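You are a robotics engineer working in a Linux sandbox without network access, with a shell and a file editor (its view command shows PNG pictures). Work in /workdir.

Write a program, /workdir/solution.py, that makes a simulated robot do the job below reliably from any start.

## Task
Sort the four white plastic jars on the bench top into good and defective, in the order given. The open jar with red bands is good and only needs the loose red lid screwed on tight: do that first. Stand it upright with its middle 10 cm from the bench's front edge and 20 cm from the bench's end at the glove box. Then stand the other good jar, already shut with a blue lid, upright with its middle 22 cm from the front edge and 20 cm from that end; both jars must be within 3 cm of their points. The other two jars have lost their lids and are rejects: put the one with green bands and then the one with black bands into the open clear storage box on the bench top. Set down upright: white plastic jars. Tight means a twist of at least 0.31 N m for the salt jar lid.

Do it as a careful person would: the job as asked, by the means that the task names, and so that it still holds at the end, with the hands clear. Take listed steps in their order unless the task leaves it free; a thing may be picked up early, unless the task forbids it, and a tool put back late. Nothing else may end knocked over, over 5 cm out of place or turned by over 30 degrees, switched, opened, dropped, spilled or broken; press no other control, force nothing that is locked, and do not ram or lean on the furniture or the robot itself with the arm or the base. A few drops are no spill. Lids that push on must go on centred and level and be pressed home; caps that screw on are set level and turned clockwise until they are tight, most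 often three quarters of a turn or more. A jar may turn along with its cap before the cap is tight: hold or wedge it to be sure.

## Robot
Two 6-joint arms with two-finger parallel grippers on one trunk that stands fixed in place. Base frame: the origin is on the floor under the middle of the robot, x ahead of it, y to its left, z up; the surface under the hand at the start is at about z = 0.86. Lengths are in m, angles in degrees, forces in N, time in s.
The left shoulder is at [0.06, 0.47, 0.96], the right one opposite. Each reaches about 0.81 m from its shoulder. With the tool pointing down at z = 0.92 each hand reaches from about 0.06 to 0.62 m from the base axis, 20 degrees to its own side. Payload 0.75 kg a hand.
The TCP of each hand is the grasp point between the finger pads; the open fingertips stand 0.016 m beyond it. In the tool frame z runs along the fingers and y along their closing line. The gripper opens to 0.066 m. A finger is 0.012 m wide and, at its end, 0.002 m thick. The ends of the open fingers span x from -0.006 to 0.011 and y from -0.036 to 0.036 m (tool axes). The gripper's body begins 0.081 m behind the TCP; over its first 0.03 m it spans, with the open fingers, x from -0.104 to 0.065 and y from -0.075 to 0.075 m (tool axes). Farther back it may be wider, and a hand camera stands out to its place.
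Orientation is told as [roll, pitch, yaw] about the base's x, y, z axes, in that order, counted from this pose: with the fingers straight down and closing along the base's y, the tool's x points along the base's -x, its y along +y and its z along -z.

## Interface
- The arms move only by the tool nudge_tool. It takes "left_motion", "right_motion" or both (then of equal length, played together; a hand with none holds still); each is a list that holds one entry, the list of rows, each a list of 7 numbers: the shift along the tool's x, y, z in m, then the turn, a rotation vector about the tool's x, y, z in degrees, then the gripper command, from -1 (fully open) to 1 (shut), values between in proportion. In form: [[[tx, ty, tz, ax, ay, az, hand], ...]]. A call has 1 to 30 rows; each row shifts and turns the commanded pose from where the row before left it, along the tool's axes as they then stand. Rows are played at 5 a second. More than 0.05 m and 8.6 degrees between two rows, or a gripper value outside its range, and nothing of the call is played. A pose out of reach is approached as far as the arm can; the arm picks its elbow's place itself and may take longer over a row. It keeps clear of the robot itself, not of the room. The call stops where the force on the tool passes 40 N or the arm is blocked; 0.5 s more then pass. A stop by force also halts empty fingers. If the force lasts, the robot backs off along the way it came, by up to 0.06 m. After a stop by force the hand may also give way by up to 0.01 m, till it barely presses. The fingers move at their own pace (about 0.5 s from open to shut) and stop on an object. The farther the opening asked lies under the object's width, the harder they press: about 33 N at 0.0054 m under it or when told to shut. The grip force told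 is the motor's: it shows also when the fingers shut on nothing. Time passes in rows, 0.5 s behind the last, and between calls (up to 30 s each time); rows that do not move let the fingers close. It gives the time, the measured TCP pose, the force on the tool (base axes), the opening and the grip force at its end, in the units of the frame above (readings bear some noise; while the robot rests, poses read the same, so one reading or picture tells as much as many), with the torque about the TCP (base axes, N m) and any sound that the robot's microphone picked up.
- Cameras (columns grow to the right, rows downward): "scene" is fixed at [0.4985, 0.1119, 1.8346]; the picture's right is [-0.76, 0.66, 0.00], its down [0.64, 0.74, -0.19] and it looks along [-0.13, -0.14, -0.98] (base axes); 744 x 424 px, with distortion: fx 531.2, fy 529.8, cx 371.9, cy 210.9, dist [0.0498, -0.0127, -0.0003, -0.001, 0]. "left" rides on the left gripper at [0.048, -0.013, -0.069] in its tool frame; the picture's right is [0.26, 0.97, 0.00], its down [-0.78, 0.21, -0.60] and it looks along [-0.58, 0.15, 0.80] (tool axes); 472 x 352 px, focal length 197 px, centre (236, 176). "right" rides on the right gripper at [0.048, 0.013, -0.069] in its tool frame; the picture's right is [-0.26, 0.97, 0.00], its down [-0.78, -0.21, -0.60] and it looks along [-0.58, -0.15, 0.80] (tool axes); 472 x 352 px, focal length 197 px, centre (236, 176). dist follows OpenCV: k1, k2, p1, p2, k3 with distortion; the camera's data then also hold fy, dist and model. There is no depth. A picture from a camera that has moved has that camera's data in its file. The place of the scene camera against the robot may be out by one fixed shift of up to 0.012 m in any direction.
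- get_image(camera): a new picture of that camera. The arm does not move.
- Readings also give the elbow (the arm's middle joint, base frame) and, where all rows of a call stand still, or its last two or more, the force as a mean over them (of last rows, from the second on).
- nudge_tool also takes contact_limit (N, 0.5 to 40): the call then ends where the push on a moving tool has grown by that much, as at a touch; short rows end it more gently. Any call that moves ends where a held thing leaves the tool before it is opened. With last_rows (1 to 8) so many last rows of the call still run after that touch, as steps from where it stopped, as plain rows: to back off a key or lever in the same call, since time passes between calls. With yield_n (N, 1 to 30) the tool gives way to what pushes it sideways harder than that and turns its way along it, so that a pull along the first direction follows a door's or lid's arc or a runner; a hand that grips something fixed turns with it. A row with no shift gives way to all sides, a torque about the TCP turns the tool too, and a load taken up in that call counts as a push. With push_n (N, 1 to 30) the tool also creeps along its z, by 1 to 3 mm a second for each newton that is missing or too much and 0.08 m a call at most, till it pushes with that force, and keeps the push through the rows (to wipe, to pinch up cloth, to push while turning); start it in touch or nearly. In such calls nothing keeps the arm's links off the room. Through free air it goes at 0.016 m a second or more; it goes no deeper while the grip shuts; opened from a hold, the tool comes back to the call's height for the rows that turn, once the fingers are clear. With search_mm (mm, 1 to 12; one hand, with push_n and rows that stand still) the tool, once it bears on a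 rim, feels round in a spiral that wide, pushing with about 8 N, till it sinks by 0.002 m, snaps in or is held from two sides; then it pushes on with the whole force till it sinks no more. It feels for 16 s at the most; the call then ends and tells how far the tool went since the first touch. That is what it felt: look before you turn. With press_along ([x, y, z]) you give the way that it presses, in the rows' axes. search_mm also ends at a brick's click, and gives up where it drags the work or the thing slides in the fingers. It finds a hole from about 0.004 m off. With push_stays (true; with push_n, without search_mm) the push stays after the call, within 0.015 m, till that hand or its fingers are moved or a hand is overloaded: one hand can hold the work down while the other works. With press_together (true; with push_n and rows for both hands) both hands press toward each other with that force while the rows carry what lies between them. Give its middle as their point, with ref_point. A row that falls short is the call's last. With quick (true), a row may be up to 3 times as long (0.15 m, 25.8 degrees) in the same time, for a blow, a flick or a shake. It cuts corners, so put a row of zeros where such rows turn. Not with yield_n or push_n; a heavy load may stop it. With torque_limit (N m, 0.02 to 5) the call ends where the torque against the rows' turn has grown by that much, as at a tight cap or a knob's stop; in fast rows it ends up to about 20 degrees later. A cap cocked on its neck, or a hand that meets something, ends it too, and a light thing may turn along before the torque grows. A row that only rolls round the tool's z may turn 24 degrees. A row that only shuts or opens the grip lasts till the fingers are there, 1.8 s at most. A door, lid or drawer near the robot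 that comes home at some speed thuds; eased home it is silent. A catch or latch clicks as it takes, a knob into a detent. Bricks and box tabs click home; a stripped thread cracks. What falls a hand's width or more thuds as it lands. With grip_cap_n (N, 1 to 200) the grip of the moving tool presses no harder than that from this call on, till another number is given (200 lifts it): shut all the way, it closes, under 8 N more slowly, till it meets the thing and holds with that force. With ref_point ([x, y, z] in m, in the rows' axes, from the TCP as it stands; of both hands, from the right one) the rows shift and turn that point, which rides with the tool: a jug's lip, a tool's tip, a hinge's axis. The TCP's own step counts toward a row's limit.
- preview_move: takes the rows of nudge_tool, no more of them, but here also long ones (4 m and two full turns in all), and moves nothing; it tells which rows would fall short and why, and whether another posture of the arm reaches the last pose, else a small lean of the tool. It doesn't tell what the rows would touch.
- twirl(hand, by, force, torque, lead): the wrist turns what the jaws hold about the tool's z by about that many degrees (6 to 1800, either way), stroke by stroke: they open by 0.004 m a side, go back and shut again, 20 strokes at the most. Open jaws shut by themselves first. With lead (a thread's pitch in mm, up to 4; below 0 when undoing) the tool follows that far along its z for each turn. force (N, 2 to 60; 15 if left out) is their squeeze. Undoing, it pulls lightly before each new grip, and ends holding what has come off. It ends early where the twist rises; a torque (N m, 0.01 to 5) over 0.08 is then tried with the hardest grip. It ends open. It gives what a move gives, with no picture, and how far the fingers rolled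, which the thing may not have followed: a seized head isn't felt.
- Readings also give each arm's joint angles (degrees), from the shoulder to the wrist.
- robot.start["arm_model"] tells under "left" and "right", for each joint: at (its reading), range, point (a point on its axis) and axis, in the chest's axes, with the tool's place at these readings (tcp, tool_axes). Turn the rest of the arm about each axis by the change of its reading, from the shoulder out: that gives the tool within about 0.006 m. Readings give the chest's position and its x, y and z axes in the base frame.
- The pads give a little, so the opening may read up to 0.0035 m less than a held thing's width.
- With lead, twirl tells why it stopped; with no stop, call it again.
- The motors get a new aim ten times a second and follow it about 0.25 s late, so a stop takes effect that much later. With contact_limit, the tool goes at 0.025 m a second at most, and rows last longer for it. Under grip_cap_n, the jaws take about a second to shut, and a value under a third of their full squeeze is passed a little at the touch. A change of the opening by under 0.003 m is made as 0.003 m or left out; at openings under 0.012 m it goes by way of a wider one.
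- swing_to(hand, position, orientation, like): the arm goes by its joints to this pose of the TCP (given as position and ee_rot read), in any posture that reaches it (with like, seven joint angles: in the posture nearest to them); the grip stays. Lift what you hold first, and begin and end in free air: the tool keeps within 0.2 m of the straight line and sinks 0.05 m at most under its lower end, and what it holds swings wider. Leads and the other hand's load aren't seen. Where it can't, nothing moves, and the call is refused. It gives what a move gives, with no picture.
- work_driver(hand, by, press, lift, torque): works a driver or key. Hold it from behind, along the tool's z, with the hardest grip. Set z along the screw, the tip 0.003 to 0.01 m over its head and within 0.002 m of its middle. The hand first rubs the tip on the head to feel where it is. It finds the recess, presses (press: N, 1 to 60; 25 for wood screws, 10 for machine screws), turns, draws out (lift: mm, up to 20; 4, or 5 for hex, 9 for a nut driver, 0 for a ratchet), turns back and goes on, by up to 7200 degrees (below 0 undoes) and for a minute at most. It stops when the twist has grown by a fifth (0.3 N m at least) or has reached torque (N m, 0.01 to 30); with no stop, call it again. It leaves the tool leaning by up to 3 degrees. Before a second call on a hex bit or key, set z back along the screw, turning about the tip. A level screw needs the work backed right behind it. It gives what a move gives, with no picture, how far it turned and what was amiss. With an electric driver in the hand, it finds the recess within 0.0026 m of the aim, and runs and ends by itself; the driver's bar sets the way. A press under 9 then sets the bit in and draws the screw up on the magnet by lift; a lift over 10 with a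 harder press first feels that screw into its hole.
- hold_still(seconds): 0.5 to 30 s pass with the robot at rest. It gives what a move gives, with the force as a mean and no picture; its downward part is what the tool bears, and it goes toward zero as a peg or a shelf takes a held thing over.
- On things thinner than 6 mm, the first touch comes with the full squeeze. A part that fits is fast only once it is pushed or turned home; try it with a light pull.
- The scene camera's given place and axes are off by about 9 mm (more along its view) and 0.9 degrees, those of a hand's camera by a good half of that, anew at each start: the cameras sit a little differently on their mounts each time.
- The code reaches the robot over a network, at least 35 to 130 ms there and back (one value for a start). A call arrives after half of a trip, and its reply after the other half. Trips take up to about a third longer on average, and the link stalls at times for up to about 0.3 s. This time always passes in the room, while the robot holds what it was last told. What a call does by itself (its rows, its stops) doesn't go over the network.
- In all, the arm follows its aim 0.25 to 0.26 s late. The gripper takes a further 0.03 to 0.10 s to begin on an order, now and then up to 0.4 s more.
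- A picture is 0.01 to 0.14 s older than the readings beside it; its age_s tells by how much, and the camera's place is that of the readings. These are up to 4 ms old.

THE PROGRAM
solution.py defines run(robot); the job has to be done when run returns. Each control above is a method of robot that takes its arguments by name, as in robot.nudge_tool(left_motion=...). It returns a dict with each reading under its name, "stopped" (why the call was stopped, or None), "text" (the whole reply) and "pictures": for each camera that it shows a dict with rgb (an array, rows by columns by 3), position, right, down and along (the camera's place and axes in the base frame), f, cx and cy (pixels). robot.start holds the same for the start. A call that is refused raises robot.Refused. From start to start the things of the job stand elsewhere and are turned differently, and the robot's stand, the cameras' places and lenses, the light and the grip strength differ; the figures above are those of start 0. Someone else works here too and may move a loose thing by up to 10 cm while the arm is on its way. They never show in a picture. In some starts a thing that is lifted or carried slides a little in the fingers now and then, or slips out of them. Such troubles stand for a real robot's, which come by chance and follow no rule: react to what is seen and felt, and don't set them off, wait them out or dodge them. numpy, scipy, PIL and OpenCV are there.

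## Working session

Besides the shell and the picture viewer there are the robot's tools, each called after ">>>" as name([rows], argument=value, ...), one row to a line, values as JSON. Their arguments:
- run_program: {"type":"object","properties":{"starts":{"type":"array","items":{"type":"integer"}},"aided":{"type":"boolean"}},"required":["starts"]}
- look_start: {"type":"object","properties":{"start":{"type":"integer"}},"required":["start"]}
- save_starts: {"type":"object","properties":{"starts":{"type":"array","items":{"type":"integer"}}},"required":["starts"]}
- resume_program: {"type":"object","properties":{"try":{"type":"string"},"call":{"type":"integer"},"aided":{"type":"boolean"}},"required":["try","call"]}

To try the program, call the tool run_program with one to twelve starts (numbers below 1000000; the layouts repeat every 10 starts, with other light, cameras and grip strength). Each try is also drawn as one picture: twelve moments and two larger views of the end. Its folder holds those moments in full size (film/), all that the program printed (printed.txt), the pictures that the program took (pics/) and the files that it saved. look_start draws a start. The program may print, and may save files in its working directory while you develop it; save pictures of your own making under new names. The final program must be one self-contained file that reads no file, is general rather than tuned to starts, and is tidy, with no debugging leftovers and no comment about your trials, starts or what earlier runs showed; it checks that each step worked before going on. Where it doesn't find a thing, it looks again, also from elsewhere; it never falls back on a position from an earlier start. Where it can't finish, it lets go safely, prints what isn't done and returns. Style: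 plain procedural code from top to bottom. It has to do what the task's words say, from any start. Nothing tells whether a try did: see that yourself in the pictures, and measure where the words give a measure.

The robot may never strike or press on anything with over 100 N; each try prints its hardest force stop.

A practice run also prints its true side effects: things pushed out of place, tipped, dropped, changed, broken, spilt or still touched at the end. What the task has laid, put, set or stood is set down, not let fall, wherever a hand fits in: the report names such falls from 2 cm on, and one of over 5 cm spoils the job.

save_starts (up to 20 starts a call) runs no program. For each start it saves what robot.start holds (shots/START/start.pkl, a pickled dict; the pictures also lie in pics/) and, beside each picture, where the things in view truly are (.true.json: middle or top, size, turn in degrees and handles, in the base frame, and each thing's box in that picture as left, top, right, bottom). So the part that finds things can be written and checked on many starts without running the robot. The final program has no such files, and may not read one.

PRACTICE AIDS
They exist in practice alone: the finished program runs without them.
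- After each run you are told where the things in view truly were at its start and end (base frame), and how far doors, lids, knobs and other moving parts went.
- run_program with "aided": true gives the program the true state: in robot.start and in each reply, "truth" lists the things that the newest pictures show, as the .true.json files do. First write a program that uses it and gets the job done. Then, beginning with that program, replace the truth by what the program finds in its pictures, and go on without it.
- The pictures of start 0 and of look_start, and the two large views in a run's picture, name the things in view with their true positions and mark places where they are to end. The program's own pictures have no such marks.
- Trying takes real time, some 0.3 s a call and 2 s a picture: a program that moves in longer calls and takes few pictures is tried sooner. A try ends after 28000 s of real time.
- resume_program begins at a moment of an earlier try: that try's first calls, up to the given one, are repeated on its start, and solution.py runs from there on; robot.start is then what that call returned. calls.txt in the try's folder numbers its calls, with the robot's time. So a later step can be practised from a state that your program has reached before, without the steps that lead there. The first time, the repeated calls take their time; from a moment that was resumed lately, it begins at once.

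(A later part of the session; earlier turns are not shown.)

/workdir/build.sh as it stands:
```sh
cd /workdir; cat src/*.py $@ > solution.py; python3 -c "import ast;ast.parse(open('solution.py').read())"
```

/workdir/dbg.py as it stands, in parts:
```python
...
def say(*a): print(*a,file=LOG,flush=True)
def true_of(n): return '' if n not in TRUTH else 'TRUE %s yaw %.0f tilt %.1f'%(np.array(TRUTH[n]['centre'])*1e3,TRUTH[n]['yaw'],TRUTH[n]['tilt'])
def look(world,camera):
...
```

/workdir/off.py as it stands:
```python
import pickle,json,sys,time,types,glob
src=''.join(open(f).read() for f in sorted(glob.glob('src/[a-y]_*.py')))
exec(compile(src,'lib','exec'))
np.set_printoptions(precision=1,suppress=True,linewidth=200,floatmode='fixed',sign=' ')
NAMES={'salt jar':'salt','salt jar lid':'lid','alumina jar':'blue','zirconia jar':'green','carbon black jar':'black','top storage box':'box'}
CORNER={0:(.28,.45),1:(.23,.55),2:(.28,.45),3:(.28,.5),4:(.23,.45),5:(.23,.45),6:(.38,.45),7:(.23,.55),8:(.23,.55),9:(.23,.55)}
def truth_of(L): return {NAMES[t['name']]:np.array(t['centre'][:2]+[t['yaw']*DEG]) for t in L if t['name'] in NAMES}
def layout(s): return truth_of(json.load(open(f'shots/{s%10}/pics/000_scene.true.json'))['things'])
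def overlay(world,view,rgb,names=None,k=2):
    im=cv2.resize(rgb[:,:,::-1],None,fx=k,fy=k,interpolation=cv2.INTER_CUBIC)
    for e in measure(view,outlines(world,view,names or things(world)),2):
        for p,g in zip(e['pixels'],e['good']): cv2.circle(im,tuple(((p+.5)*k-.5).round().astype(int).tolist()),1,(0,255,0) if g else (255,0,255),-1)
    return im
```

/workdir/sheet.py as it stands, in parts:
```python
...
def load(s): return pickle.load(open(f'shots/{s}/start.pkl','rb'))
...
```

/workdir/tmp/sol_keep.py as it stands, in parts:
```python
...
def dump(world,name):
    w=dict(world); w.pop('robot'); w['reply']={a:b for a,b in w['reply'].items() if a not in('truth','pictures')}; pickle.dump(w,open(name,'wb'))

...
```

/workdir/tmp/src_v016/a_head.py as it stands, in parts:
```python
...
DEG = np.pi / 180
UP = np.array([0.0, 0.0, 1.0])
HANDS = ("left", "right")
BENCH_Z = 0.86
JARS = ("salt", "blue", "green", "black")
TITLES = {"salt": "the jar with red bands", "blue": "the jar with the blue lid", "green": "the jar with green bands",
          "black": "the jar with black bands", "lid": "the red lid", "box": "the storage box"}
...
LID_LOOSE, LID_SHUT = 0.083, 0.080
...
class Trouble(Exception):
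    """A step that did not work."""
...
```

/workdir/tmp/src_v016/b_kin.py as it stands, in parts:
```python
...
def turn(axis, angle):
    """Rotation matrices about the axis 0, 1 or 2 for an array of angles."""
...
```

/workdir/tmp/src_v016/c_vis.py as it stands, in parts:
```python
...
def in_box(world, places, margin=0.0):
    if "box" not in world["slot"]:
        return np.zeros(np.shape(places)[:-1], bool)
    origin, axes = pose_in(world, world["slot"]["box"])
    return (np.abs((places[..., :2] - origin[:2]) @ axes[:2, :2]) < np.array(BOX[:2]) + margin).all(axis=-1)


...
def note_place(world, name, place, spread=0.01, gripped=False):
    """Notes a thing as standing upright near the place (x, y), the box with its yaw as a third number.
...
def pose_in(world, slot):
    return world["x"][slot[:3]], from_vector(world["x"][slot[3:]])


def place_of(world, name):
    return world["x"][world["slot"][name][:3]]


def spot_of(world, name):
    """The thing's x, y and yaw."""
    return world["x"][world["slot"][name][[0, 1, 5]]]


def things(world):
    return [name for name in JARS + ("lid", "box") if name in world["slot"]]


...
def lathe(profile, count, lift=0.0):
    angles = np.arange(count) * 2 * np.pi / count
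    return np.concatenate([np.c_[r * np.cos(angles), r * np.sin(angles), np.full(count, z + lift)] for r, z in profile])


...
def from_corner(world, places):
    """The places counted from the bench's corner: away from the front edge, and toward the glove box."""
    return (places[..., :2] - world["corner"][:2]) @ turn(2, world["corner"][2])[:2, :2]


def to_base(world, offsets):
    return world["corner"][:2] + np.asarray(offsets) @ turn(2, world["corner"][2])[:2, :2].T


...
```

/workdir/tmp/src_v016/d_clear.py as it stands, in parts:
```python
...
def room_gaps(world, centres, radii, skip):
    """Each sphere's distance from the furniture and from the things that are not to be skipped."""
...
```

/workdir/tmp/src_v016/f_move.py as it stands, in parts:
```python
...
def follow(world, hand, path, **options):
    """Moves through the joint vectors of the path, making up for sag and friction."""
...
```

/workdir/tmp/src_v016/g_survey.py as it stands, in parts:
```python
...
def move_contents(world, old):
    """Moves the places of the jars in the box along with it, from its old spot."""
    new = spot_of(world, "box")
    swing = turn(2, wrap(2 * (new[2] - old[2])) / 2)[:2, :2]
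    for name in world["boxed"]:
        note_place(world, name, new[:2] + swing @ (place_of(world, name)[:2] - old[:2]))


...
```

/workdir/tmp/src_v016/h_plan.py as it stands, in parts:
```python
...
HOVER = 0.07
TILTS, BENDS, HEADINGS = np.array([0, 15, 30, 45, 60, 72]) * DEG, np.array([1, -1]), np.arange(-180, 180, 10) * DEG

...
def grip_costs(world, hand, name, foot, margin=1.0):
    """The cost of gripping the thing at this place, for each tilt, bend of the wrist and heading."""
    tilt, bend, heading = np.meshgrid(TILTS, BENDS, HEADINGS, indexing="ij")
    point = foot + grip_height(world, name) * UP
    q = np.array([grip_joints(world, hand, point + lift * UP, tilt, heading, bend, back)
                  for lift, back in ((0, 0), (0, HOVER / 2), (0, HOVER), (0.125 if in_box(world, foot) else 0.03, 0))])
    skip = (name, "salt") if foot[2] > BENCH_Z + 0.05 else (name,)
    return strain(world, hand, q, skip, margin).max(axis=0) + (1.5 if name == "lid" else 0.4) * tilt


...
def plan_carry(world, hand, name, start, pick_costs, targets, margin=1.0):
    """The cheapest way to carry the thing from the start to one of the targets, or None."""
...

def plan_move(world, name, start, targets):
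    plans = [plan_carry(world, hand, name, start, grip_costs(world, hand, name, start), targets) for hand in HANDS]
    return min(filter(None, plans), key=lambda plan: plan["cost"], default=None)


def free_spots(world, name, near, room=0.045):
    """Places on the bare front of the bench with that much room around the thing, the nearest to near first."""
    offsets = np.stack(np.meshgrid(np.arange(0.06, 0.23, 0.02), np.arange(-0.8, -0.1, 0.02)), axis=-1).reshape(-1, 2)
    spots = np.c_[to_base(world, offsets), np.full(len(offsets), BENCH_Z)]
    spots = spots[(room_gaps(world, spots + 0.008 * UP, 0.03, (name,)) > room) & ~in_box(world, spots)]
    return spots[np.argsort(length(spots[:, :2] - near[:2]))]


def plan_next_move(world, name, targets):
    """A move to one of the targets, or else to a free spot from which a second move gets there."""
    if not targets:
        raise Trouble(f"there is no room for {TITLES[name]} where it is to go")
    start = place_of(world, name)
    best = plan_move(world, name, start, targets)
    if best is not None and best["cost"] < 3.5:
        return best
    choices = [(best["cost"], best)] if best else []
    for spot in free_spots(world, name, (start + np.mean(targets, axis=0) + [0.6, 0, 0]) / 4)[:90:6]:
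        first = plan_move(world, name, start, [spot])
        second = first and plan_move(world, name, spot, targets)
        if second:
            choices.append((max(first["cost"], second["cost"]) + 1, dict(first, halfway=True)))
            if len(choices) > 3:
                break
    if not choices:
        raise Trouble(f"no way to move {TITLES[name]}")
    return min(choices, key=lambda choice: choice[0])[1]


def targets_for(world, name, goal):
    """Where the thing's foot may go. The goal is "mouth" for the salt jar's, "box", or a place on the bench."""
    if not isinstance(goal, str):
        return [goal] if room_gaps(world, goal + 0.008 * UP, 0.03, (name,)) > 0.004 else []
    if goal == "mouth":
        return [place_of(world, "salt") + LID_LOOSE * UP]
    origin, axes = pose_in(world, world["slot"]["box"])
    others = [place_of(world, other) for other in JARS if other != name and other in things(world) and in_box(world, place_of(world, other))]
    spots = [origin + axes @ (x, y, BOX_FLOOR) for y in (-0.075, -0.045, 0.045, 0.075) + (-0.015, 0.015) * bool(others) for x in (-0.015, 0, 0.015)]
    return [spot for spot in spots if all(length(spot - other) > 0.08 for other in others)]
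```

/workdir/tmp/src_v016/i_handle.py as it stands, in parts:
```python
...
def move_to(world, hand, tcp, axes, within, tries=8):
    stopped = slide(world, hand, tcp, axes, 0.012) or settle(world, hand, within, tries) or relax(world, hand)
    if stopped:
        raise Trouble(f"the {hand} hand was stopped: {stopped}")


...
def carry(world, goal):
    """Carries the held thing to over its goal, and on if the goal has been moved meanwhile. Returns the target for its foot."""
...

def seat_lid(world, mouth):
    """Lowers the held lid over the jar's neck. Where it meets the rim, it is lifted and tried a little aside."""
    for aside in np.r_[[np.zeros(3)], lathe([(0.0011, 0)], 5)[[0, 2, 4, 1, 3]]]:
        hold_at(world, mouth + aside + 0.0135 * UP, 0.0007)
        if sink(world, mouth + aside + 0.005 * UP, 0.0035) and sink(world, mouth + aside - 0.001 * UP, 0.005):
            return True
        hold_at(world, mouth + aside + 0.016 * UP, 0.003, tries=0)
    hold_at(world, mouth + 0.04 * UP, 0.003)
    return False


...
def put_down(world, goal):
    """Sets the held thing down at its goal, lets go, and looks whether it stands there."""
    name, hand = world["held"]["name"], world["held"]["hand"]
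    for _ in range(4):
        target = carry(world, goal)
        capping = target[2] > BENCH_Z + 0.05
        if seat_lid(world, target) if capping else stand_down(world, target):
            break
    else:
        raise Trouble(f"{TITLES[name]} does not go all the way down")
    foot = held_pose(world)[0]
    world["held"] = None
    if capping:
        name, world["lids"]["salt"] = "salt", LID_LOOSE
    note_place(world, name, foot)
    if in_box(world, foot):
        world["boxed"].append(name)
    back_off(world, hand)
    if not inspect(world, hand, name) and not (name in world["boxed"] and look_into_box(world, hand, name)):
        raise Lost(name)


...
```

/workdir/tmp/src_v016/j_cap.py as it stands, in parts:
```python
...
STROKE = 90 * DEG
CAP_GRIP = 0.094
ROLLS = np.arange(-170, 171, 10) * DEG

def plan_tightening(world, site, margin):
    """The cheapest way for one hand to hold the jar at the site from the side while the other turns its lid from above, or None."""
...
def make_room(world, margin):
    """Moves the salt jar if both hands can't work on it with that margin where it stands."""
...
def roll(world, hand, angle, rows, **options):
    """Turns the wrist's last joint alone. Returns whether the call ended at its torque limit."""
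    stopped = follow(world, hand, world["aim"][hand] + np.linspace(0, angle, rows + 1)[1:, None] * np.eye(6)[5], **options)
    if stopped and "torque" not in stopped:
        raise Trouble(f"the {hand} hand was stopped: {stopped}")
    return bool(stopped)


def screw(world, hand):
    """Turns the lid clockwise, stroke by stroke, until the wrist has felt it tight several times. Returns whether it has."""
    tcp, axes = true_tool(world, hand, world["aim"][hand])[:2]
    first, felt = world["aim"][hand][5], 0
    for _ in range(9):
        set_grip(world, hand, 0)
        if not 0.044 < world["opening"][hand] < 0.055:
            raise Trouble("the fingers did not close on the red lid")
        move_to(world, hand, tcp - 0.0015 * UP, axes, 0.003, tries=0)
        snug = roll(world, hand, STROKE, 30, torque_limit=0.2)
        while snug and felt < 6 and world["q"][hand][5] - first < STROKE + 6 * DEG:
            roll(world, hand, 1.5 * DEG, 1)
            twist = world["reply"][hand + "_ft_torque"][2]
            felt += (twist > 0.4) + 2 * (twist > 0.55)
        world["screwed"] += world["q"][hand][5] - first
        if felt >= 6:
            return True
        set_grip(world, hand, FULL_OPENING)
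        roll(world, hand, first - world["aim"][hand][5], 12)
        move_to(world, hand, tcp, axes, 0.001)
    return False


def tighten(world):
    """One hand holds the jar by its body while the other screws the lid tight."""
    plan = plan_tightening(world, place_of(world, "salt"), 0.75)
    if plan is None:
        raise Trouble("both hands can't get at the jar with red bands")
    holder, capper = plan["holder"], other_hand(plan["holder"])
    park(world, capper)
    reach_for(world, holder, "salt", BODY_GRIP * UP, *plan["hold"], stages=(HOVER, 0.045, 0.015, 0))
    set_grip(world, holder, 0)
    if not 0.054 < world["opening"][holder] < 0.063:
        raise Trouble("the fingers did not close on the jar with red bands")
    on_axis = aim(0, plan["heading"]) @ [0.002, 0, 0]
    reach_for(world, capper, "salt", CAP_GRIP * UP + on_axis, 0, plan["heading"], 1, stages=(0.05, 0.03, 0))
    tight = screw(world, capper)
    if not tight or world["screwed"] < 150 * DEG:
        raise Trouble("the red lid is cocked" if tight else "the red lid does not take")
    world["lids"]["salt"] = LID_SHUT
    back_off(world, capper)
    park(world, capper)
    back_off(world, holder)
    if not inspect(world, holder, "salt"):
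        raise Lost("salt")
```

```bash
cd /workdir && python3 - <<'EOF'
def sub(path, old, new):
    s=open(path).read()
    assert s.count(old)==1, (path, old, s.count(old))
    open(path,'w').write(s.replace(old,new))
p='src/i_handle.py'
sub(p,'''def seat_lid(world, mouth):
    """Lowers the held lid over the jar's neck. Where it meets the rim, it is lifted and tried a little aside."""
    for aside in np.r_[[np.zeros(3)], lathe([(0.0011, 0)], 5)[[0, 2, 4, 1, 3]]]:
''','''def seat_lid(world, mouth, attempt):
    """Lowers the held lid over the jar's neck. Where it meets the rim, it is lifted and tried a little aside,
    along a spiral that widens with each attempt. Returns whether it is on."""
    for k in range(7):
        aside = 0.00025 * (3 + attempt) * np.sqrt(k) * turn(2, 2.4 * k + attempt)[:, 0]
''')
sub(p,'''    for _ in range(4):
        target = carry(world, goal)''','''    for attempt in range(5):
        target = carry(world, goal)''')
sub(p,'seat_lid(world, target) if','seat_lid(world, target, attempt) if')
sub(p,'''name, world["lids"]["salt"] = "salt", LID_LOOSE''','''name, world["lids"]["salt"], world["screwed"] = "salt", LID_LOOSE, 0.0''')
p='src/j_cap.py'
sub(p,'CAP_GRIP = 0.094\n','LEAST_THREAD = 150 * DEG\nCAP_GRIP = 0.095\n')
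sub(p,'''    """Turns the lid clockwise, stroke by stroke, until the wrist has felt it tight several times. Returns whether it has."""''',
'''    """Turns the lid clockwise, stroke by stroke, until the wrist has felt it tight several times.
    A lid that binds too early is taken to be cocked, and is turned back and gripped anew."""''')
sub(p,'''            felt += (twist > 0.4) + 2 * (twist > 0.55)
''','''            felt += (twist > 0.4) + 2 * (twist > 0.55)
            if twist > 0.33 and world["screwed"] + world["q"][hand][5] - first < LEAST_THREAD:
                snug, felt = roll(world, hand, first - world["aim"][hand][5], 12), 0
''')
sub(p,'''        if felt >= 6:
            return True
''','''        if felt >= 6:
            return
''')
sub(p,'''        move_to(world, hand, tcp, axes, 0.001)
    return False
''','''        move_to(world, hand, tcp, axes, 0.001)
    raise Trouble("the red lid does not get tight")
''')
sub(p,'''    tight = screw(world, capper)
    if not tight or world["screwed"] < 150 * DEG:
        raise Trouble("the red lid is cocked" if tight else "the red lid does not take")
''','''    screw(world, capper)
''')
EOF
cat src/j_cap.py | sed -n 38,100p; cat t7.py; python3 - <<'EOF'
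exec(open('/workdir/off.py').read())
for s in range(10):
    L=layout(s); c=CORNER[s]
    print(s,c,{k:(round((v[0]-c[0])*1e3),round((v[1]-L['salt'][1])*1e3)) for k,v in L.items()},'salt y',L['salt'][1].round(3),round(L['salt'][1]-c[1],3),'yaw',round(L['box'][2]/DEG))
EOF
```

```text
            raise Trouble("there is no place where both hands get at the jar with red bands")
        bring(world, "salt", min(sites, key=lambda entry: entry[0])[1])


def roll(world, hand, angle, rows, **options):
    """Turns the wrist's last joint alone. Returns whether the call ended at its torque limit."""
    stopped = follow(world, hand, world["aim"][hand] + np.linspace(0, angle, rows + 1)[1:, None] * np.eye(6)[5], **options)
    if stopped and "torque" not in stopped:
        raise Trouble(f"the {hand} hand was stopped: {stopped}")
    return bool(stopped)


def screw(world, hand):
    """Turns the lid clockwise, stroke by stroke, until the wrist has felt it tight several times.
    A lid that binds too early is taken to be cocked, and is turned back and gripped anew."""
    tcp, axes = true_tool(world, hand, world["aim"][hand])[:2]
    first, felt = world["aim"][hand][5], 0
    for _ in range(9):
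        set_grip(world, hand, 0)
        if not 0.044 < world["opening"][hand] < 0.055:
            raise Trouble("the fingers did not close on the red lid")
        move_to(world, hand, tcp - 0.0015 * UP, axes, 0.003, tries=0)
        snug = roll(world, hand, STROKE, 30, torque_limit=0.2)
        while snug and felt < 6 and world["q"][hand][5] - first < STROKE + 6 * DEG:
            roll(world, hand, 1.5 * DEG, 1)
            twist = world["reply"][hand + "_ft_torque"][2]
            felt += (twist > 0.4) + 2 * (twist > 0.55)
            if twist > 0.33 and world["screwed"] + world["q"][hand][5] - first < LEAST_THREAD:
                snug, felt = roll(world, hand, first - world["aim"][hand][5], 12), 0
        world["screwed"] += world["q"][hand][5] - first
        if felt >= 6:
            return
        set_grip(world, hand, FULL_OPENING)
        roll(world, hand, first - world["aim"][hand][5], 12)
        move_to(world, hand, tcp, axes, 0.001)
    raise Trouble("the red lid does not get tight")


def tighten(world):
    """One hand holds the jar by its body while the other screws the lid tight."""
    plan = plan_tightening(world, place_of(world, "salt"), 0.75)
    if plan is None:
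        raise Trouble("both hands can't get at the jar with red bands")
    holder, capper = plan["holder"], other_hand(plan["holder"])
    park(world, capper)
    reach_for(world, holder, "salt", BODY_GRIP * UP, *plan["hold"], stages=(HOVER, 0.045, 0.015, 0))
    set_grip(world, holder, 0)
    if not 0.054 < world["opening"][holder] < 0.063:
        raise Trouble("the fingers did not close on the jar with red bands")
    on_axis = aim(0, plan["heading"]) @ [0.002, 0, 0]
    reach_for(world, capper, "salt", CAP_GRIP * UP + on_axis, 0, plan["heading"], 1, stages=(0.05, 0.03, 0))
    screw(world, capper)
    world["lids"]["salt"] = LID_SHUT
    back_off(world, capper)
    park(world, capper)
    back_off(world, holder)
    if not inspect(world, holder, "salt"):
        raise Lost("salt")


exec(open('off.py').read())
def show(p,t0): print('      ',p['hand'],'tilt %d bend %d head %d->%d'%(round(TILTS[p['pick'][0]]/DEG),BENDS[p['pick'][1]],round(HEADINGS[p['pick'][2]]/DEG),round(HEADINGS[p['put'][2]]/DEG)),'cost %.2f'%p['cost'],p['target']*1e3,'q3 %.0f'%(p['path'][:,2].min()/DEG),'gap %.0f'%(clearance(w,p['hand'],p['path'],(n,),home(other_hand(p['hand']))).min()*1e3),'half' if 'halfway' in p else '','%.1fs'%(time.time()-t0))
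for s in map(int,sys.argv[1:]):
    w=pickle.load(open(f'tmp/w{s}.pkl','rb')); w['lids']={'blue':LID_SHUT}; print(s)
    p=plan_tightening(w,place_of(w,'salt')); print('   tighten',p and (p['holder'],round(p['cost'],2)))
    w['slot'].pop('lid')
    for n in JARS:
        for k in range(3):
            tg=targets_for(w,n,np.r_[to_base(w,[.1 if n=='salt' else .22,-.2]),BENCH_Z] if n in('salt','blue') else 'box')
            t0=time.time()
            try: p=plan_next_move(w,n,tg)
            except Trouble as e: print('   FAIL',e); break
            print('  ',n,end=''); show(p,t0); note_place(w,n,p['target'])
            if 'halfway' not in p: break
0 (0.28, 0.45) {'salt': (121, 0), 'blue': (301, -26), 'green': (319, -166), 'box': (174, -410), 'black': (147, -180), 'lid': (95, -98)} salt y 0.108 -0.342 yaw 176
1 (0.23, 0.55) {'salt': (86, 0), 'blue': (285, -19), 'green': (283, -154), 'box': (112, -388), 'black': (125, -175), 'lid': (60, -92)} salt y 0.092 -0.458 yaw 24
2 (0.28, 0.45) {'salt': (100, 0), 'blue': (272, -37), 'green': (258, -162), 'box': (132, -415), 'black': (116, -175), 'lid': (60, -80)} salt y 0.015 -0.435 yaw 9
3 (0.28, 0.5) {'salt': (105, 0), 'blue': (261, -30), 'green': (257, -179), 'box': (116, -425), 'black': (102, -210), 'lid': (60, -99)} salt y 0.126 -0.374 yaw 109
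4 (0.23, 0.45) {'salt': (118, 0), 'blue': (283, -23), 'green': (268, -159), 'box': (103, -414), 'black': (120, -197), 'lid': (60, -97)} salt y 0.051 -0.399 yaw -144
5 (0.23, 0.45) {'salt': (165, 0), 'blue': (345, -23), 'green': (346, -166), 'box': (147, -409), 'black': (169, -187), 'lid': (118, -85)} salt y 0.095 -0.355 yaw -24
6 (0.38, 0.45) {'salt': (85, 0), 'blue': (274, -35), 'green': (303, -171), 'box': (121, -385), 'black': (110, -195), 'lid': (60, -88)} salt y -0.029 -0.479 yaw -53
7 (0.23, 0.55) {'salt': (201, 0), 'blue': (379, -36), 'green': (354, -146), 'box': (198, -344), 'black': (211, -168), 'lid': (155, -80)} salt y 0.19 -0.36 yaw 80
8 (0.23, 0.55) {'salt': (190, 0), 'blue': (362, -18), 'green': (395, -176), 'box': (125, -434), 'black': (213, -187), 'lid': (146, -85)} salt y 0.195 -0.355 yaw -3
9 (0.23, 0.55) {'salt': (114, 0), 'blue': (292, -34), 'green': (289, -161), 'box': (137, -324), 'black': (120, -154), 'lid': (60, -81)} salt y 0.125 -0.425 yaw -80
```

```bash
cd /workdir && python3 - <<'EOF'
def sub(path, old, new):
    s=open(path).read()
    assert s.count(old)==1, (path, old, s.count(old))
    open(path,'w').write(s.replace(old,new))
p='src/j_cap.py'
sub(p,'''    """Turns the wrist's last joint alone. Returns whether the call ended at its torque limit."""
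    stopped = follow(world, hand, world["aim"][hand] + np.linspace(0, angle, rows + 1)[1:, None] * np.eye(6)[5], **options)
''','''    """Turns the wrist's last joint alone and counts how far the lid goes along. Returns whether the call ended at its torque limit."""
    before = world["q"][hand][5]
    stopped = follow(world, hand, world["aim"][hand] + np.linspace(0, angle, rows + 1)[1:, None] * np.eye(6)[5], **options)
    if world["grip"][hand] > 0:
        world["screwed"] += world["q"][hand][5] - before
''')
sub(p,'world["screwed"] + world["q"][hand][5] - first < LEAST_THREAD','world["screwed"] < LEAST_THREAD')
sub(p,'''        world["screwed"] += world["q"][hand][5] - first
''','')
EOF
bash build.sh dbg.py
cat > t11.py <<'EOF'
exec(open('off.py').read())
def make(seed):
    r=np.random.default_rng(seed); w=pickle.load(open(f'tmp/w{r.choice([0,1,2,3,4,6,7,8,9])}.pkl','rb')); w['boxed']=[]
    while True:
        w['lids']={'blue':LID_SHUT}
        for n in things(w): del w['slot'][n]
        f,e=r.choice([.23,.23,.28,.28,.33,.38]),r.choice([.45,.5,.55]); w['corner']=np.array([f,e,0.]); d=r.uniform(.085,.2); y=e-r.uniform(.34,.48)
        if f+d>.5: continue
        J=lambda: r.uniform(-.02,.02,2)
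        P={'salt':(0,0),'blue':(.178,-.028)+J(),'green':(.178,-.164)+J()*1.2,'black':(.014,-.183)+J()*1.2,'lid':(max(-.042,.06-d),-.09)+J()*[0,.5],'box':(r.uniform(-.06,.06),-r.uniform(.32,.44))}
        for n,p in P.items(): note_place(w,n,np.r_[np.array([f+d,y])+p,r.uniform(0,np.pi)])
        o,a=pose_in(w,w['slot']['box']); c=o+np.array([(x,yy,0) for x in(-.075,.075) for yy in(-.13,.13)])@a.T
        if c[:,0].min()<f-.005 or c[:,0].max()>f+.33: continue
        if min(room_gaps(w,place_of(w,n)+.01*UP,.03,(n,)) for n in JARS)<.03 or any(in_box(w,place_of(w,n)) for n in JARS): continue
        return w,r
def fake_bring(w,n,goal):
    for k in range(3):
        p=plan_next_move(w,n,targets_for(w,n,goal)); out.append('%s:%s%.1f'%(n,p['hand'][0],p['cost']))
        if n=='lid' and 'halfway' not in p: del w['slot']['lid']; w['lids']['salt']=LID_LOOSE
        else: note_place(w,n,p['target'])
        if 'halfway' not in p: return
    raise Trouble('loop')
bring=fake_bring
for seed in range(int(sys.argv[1]),int(sys.argv[2])):
    w,r=make(seed); out=[]; t0=time.time(); desc={n:(place_of(w,n)[:2]*1e3).round().astype(int).tolist() for n in things(w)}; mv=r.choice(['green','black','none'])
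    try:
        make_room(w,.92); bring(w,'lid','mouth'); assert plan_tightening(w,place_of(w,'salt'),.75); w['lids']['salt']=LID_SHUT
        for n in JARS:
            if n==mv:
                for _ in range(50):
                    p=place_of(w,n)+r.uniform(.04,.1)*turn(2,r.uniform(0,7))[:,0]
                    if room_gaps(w,p+.01*UP,.03,(n,))>.02 and not in_box(w,p) and from_corner(w,p)[0]>.05: note_place(w,n,p); out.append('moved%s'%(p[:2]*1e3).round()); break
            bring(w,n,np.r_[to_base(w,[.1 if n=='salt' else .22,-.2]),BENCH_Z] if n in('salt','blue') else 'box')
        print(seed,'ok',len(out),'%.0fs'%(time.time()-t0),flush=True)
    except Exception as e: print(seed,'FAIL',repr(e),w['corner'][:2]*1e3,desc,'yaw %.0f'%(spot_of(w,'box')[2]/DEG),out,flush=True)
EOF
export OMP_NUM_THREADS=1 OPENBLAS_NUM_THREADS=1; (timeout 550 python3 t11.py 0 60 > tmp/s1.txt 2>&1 &) ; timeout 550 python3 t11.py 60 120 > tmp/s2.txt 2>&1; sleep 5; cat tmp/s1.txt tmp/s2.txt | grep -c ok; cat tmp/s1.txt tmp/s2.txt | grep -v " ok " | cut -c1-330; cat tmp/s1.txt tmp/s2.txt | grep " ok " | awk '{print $4}' | sort -n | tail -3
```

```text
106
1 FAIL Trouble('no way to move the jar with the blue lid') [ 330.0  500.0] {'salt': [489, 41], 'blue': [670, 3], 'green': [683, -123], 'black': [503, -130], 'lid': [447, -43], 'box': [511, -374]} yaw 155 ['salt:l0.5', 'lid:l2.7', 'salt:l0.3']
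39 FAIL Trouble('no way to move the jar with green bands') [ 330.0  550.0] {'salt': [477, 118], 'blue': [641, 75], 'green': [639, -51], 'black': [495, -52], 'lid': [435, 22], 'box': [506, -250]} yaw 113 ['salt:l0.2', 'lid:l1.7', 'salt:l0.3', 'blue:l2.8', 'moved[691.0 -49.0]']
54 FAIL Trouble('no way to move the jar with green bands') [ 280.0  450.0] {'salt': [460, 94], 'blue': [619, 58], 'green': [644, -48], 'black': [496, -99], 'lid': [418, -5], 'box': [453, -301]} yaw 178 ['salt:l0.2', 'lid:l2.2', 'salt:l0.2', 'blue:l3.3']
68 FAIL Trouble('no way to move the jar with green bands') [ 330.0  450.0] {'salt': [468, 45], 'blue': [652, 18], 'green': [644, -119], 'black': [489, -131], 'lid': [426, -38], 'box': [517, -344]} yaw 1 ['salt:l0.5', 'lid:l2.3', 'salt:l0.2', 'blue:l4.9', 'blue:l0.5', 'moved[ 645.0 -193.0]']
70 FAIL Trouble('no way to move the jar with green bands') [ 330.0  500.0] {'salt': [475, 86], 'blue': [672, 40], 'green': [656, -84], 'black': [510, -92], 'lid': [433, 5], 'box': [485, -324]} yaw 170 ['salt:l0.6', 'lid:l2.6', 'salt:l0.3', 'blue:l5.4', 'blue:l0.5', 'moved[733.0 -63.0]']
95 FAIL Trouble('no way to move the jar with green bands') [ 280.0  550.0] {'salt': [474, 113], 'blue': [647, 100], 'green': [633, -58], 'black': [471, -65], 'lid': [432, 28], 'box': [428, -218]} yaw 100 ['salt:l0.2', 'lid:l2.1', 'salt:l0.3', 'blue:l2.4', 'moved[ 608.0 -142.0]']
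100 FAIL Trouble('no way to move the jar with green bands') [ 380.0  450.0] {'salt': [498, 104], 'blue': [695, 80], 'green': [690, -40], 'black': [521, -94], 'lid': [456, 10], 'box': [514, -286]} yaw 89 ['salt:l0.4', 'lid:l3.5', 'salt:l0.2', 'blue:l4.9', 'blue:l0.5']
104 FAIL Trouble('no way to move the jar with green bands') [ 380.0  500.0] {'salt': [490, 142], 'blue': [663, 125], 'green': [679, -26], 'black': [511, -25], 'lid': [448, 53], 'box': [521, -277]} yaw 101 ['salt:l0.2', 'lid:l1.8', 'salt:l0.3', 'blue:l1.8', 'blue:l0.5']
107 FAIL Trouble('no way to move the jar with green bands') [ 230.0  550.0] {'salt': [391, 185], 'blue': [560, 155], 'green': [566, 13], 'black': [393, 10], 'lid': [349, 89], 'box': [388, -182]} yaw 99 ['lid:l1.5', 'salt:l0.0', 'blue:l1.7', 'moved[663.0  -4.0]']
109 FAIL Trouble('no way to move the jar with green bands') [ 280.0  500.0] {'salt': [458, 130], 'blue': [624, 106], 'green': [629, -38], 'black': [490, -62], 'lid': [416, 32], 'box': [431, -283]} yaw 28 ['lid:l2.1', 'salt:l0.3', 'blue:l2.2', 'moved[ 693.0   15.0]']
14s
14s
17s
```

```bash
cd /workdir && python3 - <<'EOF'
s=open('t11.py').read()
s=s.replace("for seed in range(int(sys.argv[1]),int(sys.argv[2])):","for seed in eval(sys.argv[1]):")
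s=s.replace("out,flush=True)\n","out,flush=True); pickle.dump((w,n),open(f'tmp/fail{seed}.pkl','wb'))\n")
open('t11.py','w').write(s)
EOF
export OMP_NUM_THREADS=1 OPENBLAS_NUM_THREADS=1; (python3 t11.py "[1,39,54,68,70]" >/dev/null &); python3 t11.py "[95,100,104,107,109]" > /dev/null; sleep 8
cat > t12.py <<'EOF'
exec(open('off.py').read())
TILTS=np.array([0,15,30,45,60,72,82])*DEG
for f in sorted(glob.glob('tmp/fail*.pkl')):
    w,n=pickle.load(open(f,'rb')); p=place_of(w,n)
    print(f,n,p[:2]*1e3,'rel',from_corner(w,p)*1e3,'gap %.0f'%(room_gaps(w,p+.01*UP,.03,(n,))*1e3),[(h[0],m,np.isfinite(grip_costs(w,h,n,p,m)).sum(axis=(1,2)).tolist()[2:]) for h in HANDS for m in (1,.7,.4)])
EOF
python3 t12.py
```

```text
tmp/fail1.pkl blue [ 670.5    3.0] rel [ 340.5 -497.0] gap 67 [('l', 1, [0, 0, 0, 0, 4]), ('l', 0.7, [0, 0, 0, 3, 7]), ('l', 0.4, [0, 0, 0, 6, 9]), ('r', 1, [0, 0, 0, 0, 0]), ('r', 0.7, [0, 0, 0, 1, 0]), ('r', 0.4, [0, 0, 0, 2, 0])]
tmp/fail100.pkl green [690.2 -40.3] rel [ 310.2 -490.3] gap 117 [('l', 1, [0, 0, 0, 0, 0]), ('l', 0.7, [0, 0, 0, 0, 0]), ('l', 0.4, [0, 0, 0, 0, 0]), ('r', 1, [0, 0, 0, 0, 0]), ('r', 0.7, [0, 0, 0, 2, 0]), ('r', 0.4, [0, 0, 0, 4, 0])]
tmp/fail104.pkl green [679.1 -25.7] rel [ 299.1 -525.7] gap 108 [('l', 1, [0, 0, 0, 0, 0]), ('l', 0.7, [0, 0, 0, 0, 0]), ('l', 0.4, [0, 0, 0, 0, 0]), ('r', 1, [0, 0, 0, 0, 0]), ('r', 0.7, [0, 0, 0, 2, 0]), ('r', 0.4, [0, 0, 0, 6, 0])]
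tmp/fail107.pkl green [663.3  -4.5] rel [ 433.3 -554.5] gap 85 [('l', 1, [0, 0, 0, 1, 4]), ('l', 0.7, [0, 0, 0, 5, 5]), ('l', 0.4, [0, 0, 0, 8, 8]), ('r', 1, [0, 0, 0, 1, 0]), ('r', 0.7, [0, 0, 0, 4, 0]), ('r', 0.4, [0, 0, 0, 6, 0])]
tmp/fail109.pkl green [ 692.6   15.1] rel [ 412.6 -484.9] gap 109 [('l', 1, [0, 0, 0, 0, 0]), ('l', 0.7, [0, 0, 0, 0, 2]), ('l', 0.4, [0, 0, 0, 3, 5]), ('r', 1, [0, 0, 0, 0, 0]), ('r', 0.7, [0, 0, 0, 0, 0]), ('r', 0.4, [0, 0, 0, 0, 0])]
tmp/fail39.pkl green [691.5 -48.6] rel [ 361.5 -598.6] gap 95 [('l', 1, [0, 0, 0, 0, 0]), ('l', 0.7, [0, 0, 0, 0, 0]), ('l', 0.4, [0, 0, 0, 0, 0]), ('r', 1, [0, 0, 0, 0, 0]), ('r', 0.7, [0, 0, 1, 0, 0]), ('r', 0.4, [0, 0, 3, 0, 0])]
tmp/fail54.pkl green [643.8 -47.9] rel [ 363.8 -497.9] gap 97 [('l', 1, [0, 0, 0, 0, 1]), ('l', 0.7, [0, 0, 0, 0, 3]), ('l', 0.4, [0, 0, 0, 4, 6]), ('r', 1, [0, 0, 0, 0, 0]), ('r', 0.7, [0, 0, 2, 2, 0]), ('r', 0.4, [0, 0, 6, 4, 0])]
tmp/fail68.pkl green [ 645.2 -192.6] rel [ 315.2 -642.6] gap 29 [('l', 1, [0, 0, 0, 0, 0]), ('l', 0.7, [0, 0, 0, 0, 0]), ('l', 0.4, [0, 0, 0, 0, 0]), ('r', 1, [2, 0, 0, 0, 0]), ('r', 0.7, [6, 4, 0, 0, 0]), ('r', 0.4, [10, 4, 0, 0, 0])]
tmp/fail70.pkl green [732.9 -63.0] rel [ 402.9 -563.0] gap 102 [('l', 1, [0, 0, 0, 0, 0]), ('l', 0.7, [0, 0, 0, 0, 0]), ('l', 0.4, [0, 0, 0, 0, 0]), ('r', 1, [0, 0, 0, 0, 0]), ('r', 0.7, [0, 0, 0, 0, 0]), ('r', 0.4, [0, 0, 0, 0, 0])]
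tmp/fail95.pkl green [ 607.8 -141.9] rel [ 327.8 -691.9] gap 29 [('l', 1, [0, 0, 0, 0, 0]), ('l', 0.7, [0, 0, 0, 0, 0]), ('l', 0.4, [0, 0, 0, 0, 0]), ('r', 1, [3, 0, 0, 0, 0]), ('r', 0.7, [5, 0, 0, 0, 0]), ('r', 0.4, [7, 0, 0, 0, 0])]
```

```bash
cd /workdir && python3 - <<'EOF'
def sub(path, old, new):
    s=open(path).read()
    assert s.count(old)==1, (path, old, s.count(old))
    open(path,'w').write(s.replace(old,new))
p='src/h_plan.py'
sub(p,'np.array([0, 15, 30, 45, 60, 72]) * DEG','np.array([0, 15, 30, 45, 60, 72, 82]) * DEG')
sub(p,'+ (1.5 if name == "lid" else 0.4) * tilt','+ (1.5 if name == "lid" else 0.4) * tilt + 2 * (tilt > 75 * DEG)')
sub(p,'''def plan_move(world, name, start, targets):
    plans = [plan_carry(world, hand, name, start, grip_costs(world, hand, name, start), targets) for hand in HANDS]
''','''def plan_move(world, name, start, targets, margin=1.0):
    plans = [plan_carry(world, hand, name, start, grip_costs(world, hand, name, start, margin), targets, margin) for hand in HANDS]
''')
s=open(p).read()
a,b=s.index('def plan_next_move'),s.index('def targets_for')
s=s[:a]+'''def plan_next_move(world, name, targets):
    """A move to one of the targets, or else to a free spot from which a second move gets there.
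    The margins are cut only where nothing else works."""
    if not targets:
        raise Trouble(f"there is no room for {TITLES[name]} where it is to go")
    start = place_of(world, name)
    spots = free_spots(world, name, (start + np.mean(targets, axis=0) + [0.6, 0, 0]) / 4)
    for margin, some_spots in ((1.0, spots[:90:6]), (1.0, spots[90::12]), (0.75, spots[::9]), (0.55, spots[::9])):
        best = plan_move(world, name, start, targets, margin)
        if best is not None and best["cost"] < 3.5:
            return best
        choices = [(best["cost"], best)] if best else []
        for spot in some_spots:
            first = plan_move(world, name, start, [spot], margin)
            second = first and plan_move(world, name, spot, targets)
            if second:
                choices.append((max(first["cost"], second["cost"]) + 1, dict(first, halfway=True)))
                if len(choices) > 3:
                    break
        if choices:
            return min(choices, key=lambda choice: choice[0])[1]
    raise Trouble(f"no way to move {TITLES[name]}")


'''+s[b:]
open(p,'w').write(s)
EOF
export OMP_NUM_THREADS=1 OPENBLAS_NUM_THREADS=1; (python3 t11.py "[1,39,54,68,70]" > tmp/s1.txt &); python3 t11.py "[95,100,104,107,109]" >tmp/s2.txt; sleep 20; cat tmp/s1.txt tmp/s2.txt | cut -c1-100
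```

```text
1 ok 8 5s
39 ok 8 9s
54 ok 7 11s
68 ok 9 11s
70 FAIL Trouble('no way to move the jar with green bands') [ 330.0  500.0] {'salt': [475, 86], 'blue
95 ok 7 14s
100 FAIL Trouble('no way to move the jar with green bands') [ 380.0  450.0] {'salt': [498, 104], 'bl
104 FAIL Trouble('no way to move the jar with green bands') [ 380.0  500.0] {'salt': [490, 142], 'bl
107 ok 8 14s
109 ok 7 6s
```

```bash
cd /workdir && cat > inj.py <<'EOF'

# ---- dev only: pretend that things were moved, by shifting the estimate
DONE=set()
def shift(world,name,tag):
    if tag in DONE: return
    DONE.add(tag); r=np.random.default_rng(int(abs(world['mount']['scene'][0][0])*1e6)+len(DONE)); old=spot_of(world,name); before=world['slot'][name]
    for _ in range(200):
        p=old+np.r_[r.uniform(.04,.095)*turn(2,r.uniform(0,7))[:2,0],r.uniform(-.3,.3)]; foot=np.r_[p[:2],BENCH_Z+.01]
        if from_corner(world,p)[0]<(.11 if name=='box' else .05) or from_corner(world,p)[0]>.36: continue
        if name=='box':
            note_place(world,name,p,.001)
            if all(room_gaps(world,place_of(world,n)+.01*UP,.03,(n,))>.01 and not in_box(world,place_of(world,n)) for n in JARS if n in things(world) and n not in world['boxed']): move_contents(world,old); break
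            world['slot'][name]=before
        elif room_gaps(world,foot,.03,(name,))>.03 and not in_box(world,p): note_place(world,name,p,.001); break
    say('INJECT',tag,old[:2]*1e3,'->',place_of(world,name)[:2]*1e3); print('inject',tag)
_bring,_put,_tight=bring,put_down,tighten
def bring(world,name,goal):
    if name in('lid','blue'): shift(world,name,'pick '+name)
    return _bring(world,name,goal)
def put_down(world,goal):
    n=world['held']['name']; h=int(abs(world['mount']['scene'][0][0])*1e6)%2
    if isinstance(goal,str) and goal=='mouth': shift(world,'salt','mouth')
    if isinstance(goal,str) and goal=='box' and n==('green','black')[h]: shift(world,'box','box '+n)
    return _put(world,goal)
def tighten(world):
    shift(world,'salt','tighten'); return _tight(world)
EOF
bash build.sh dbg.py inj.py
```

```text
(no output)
```

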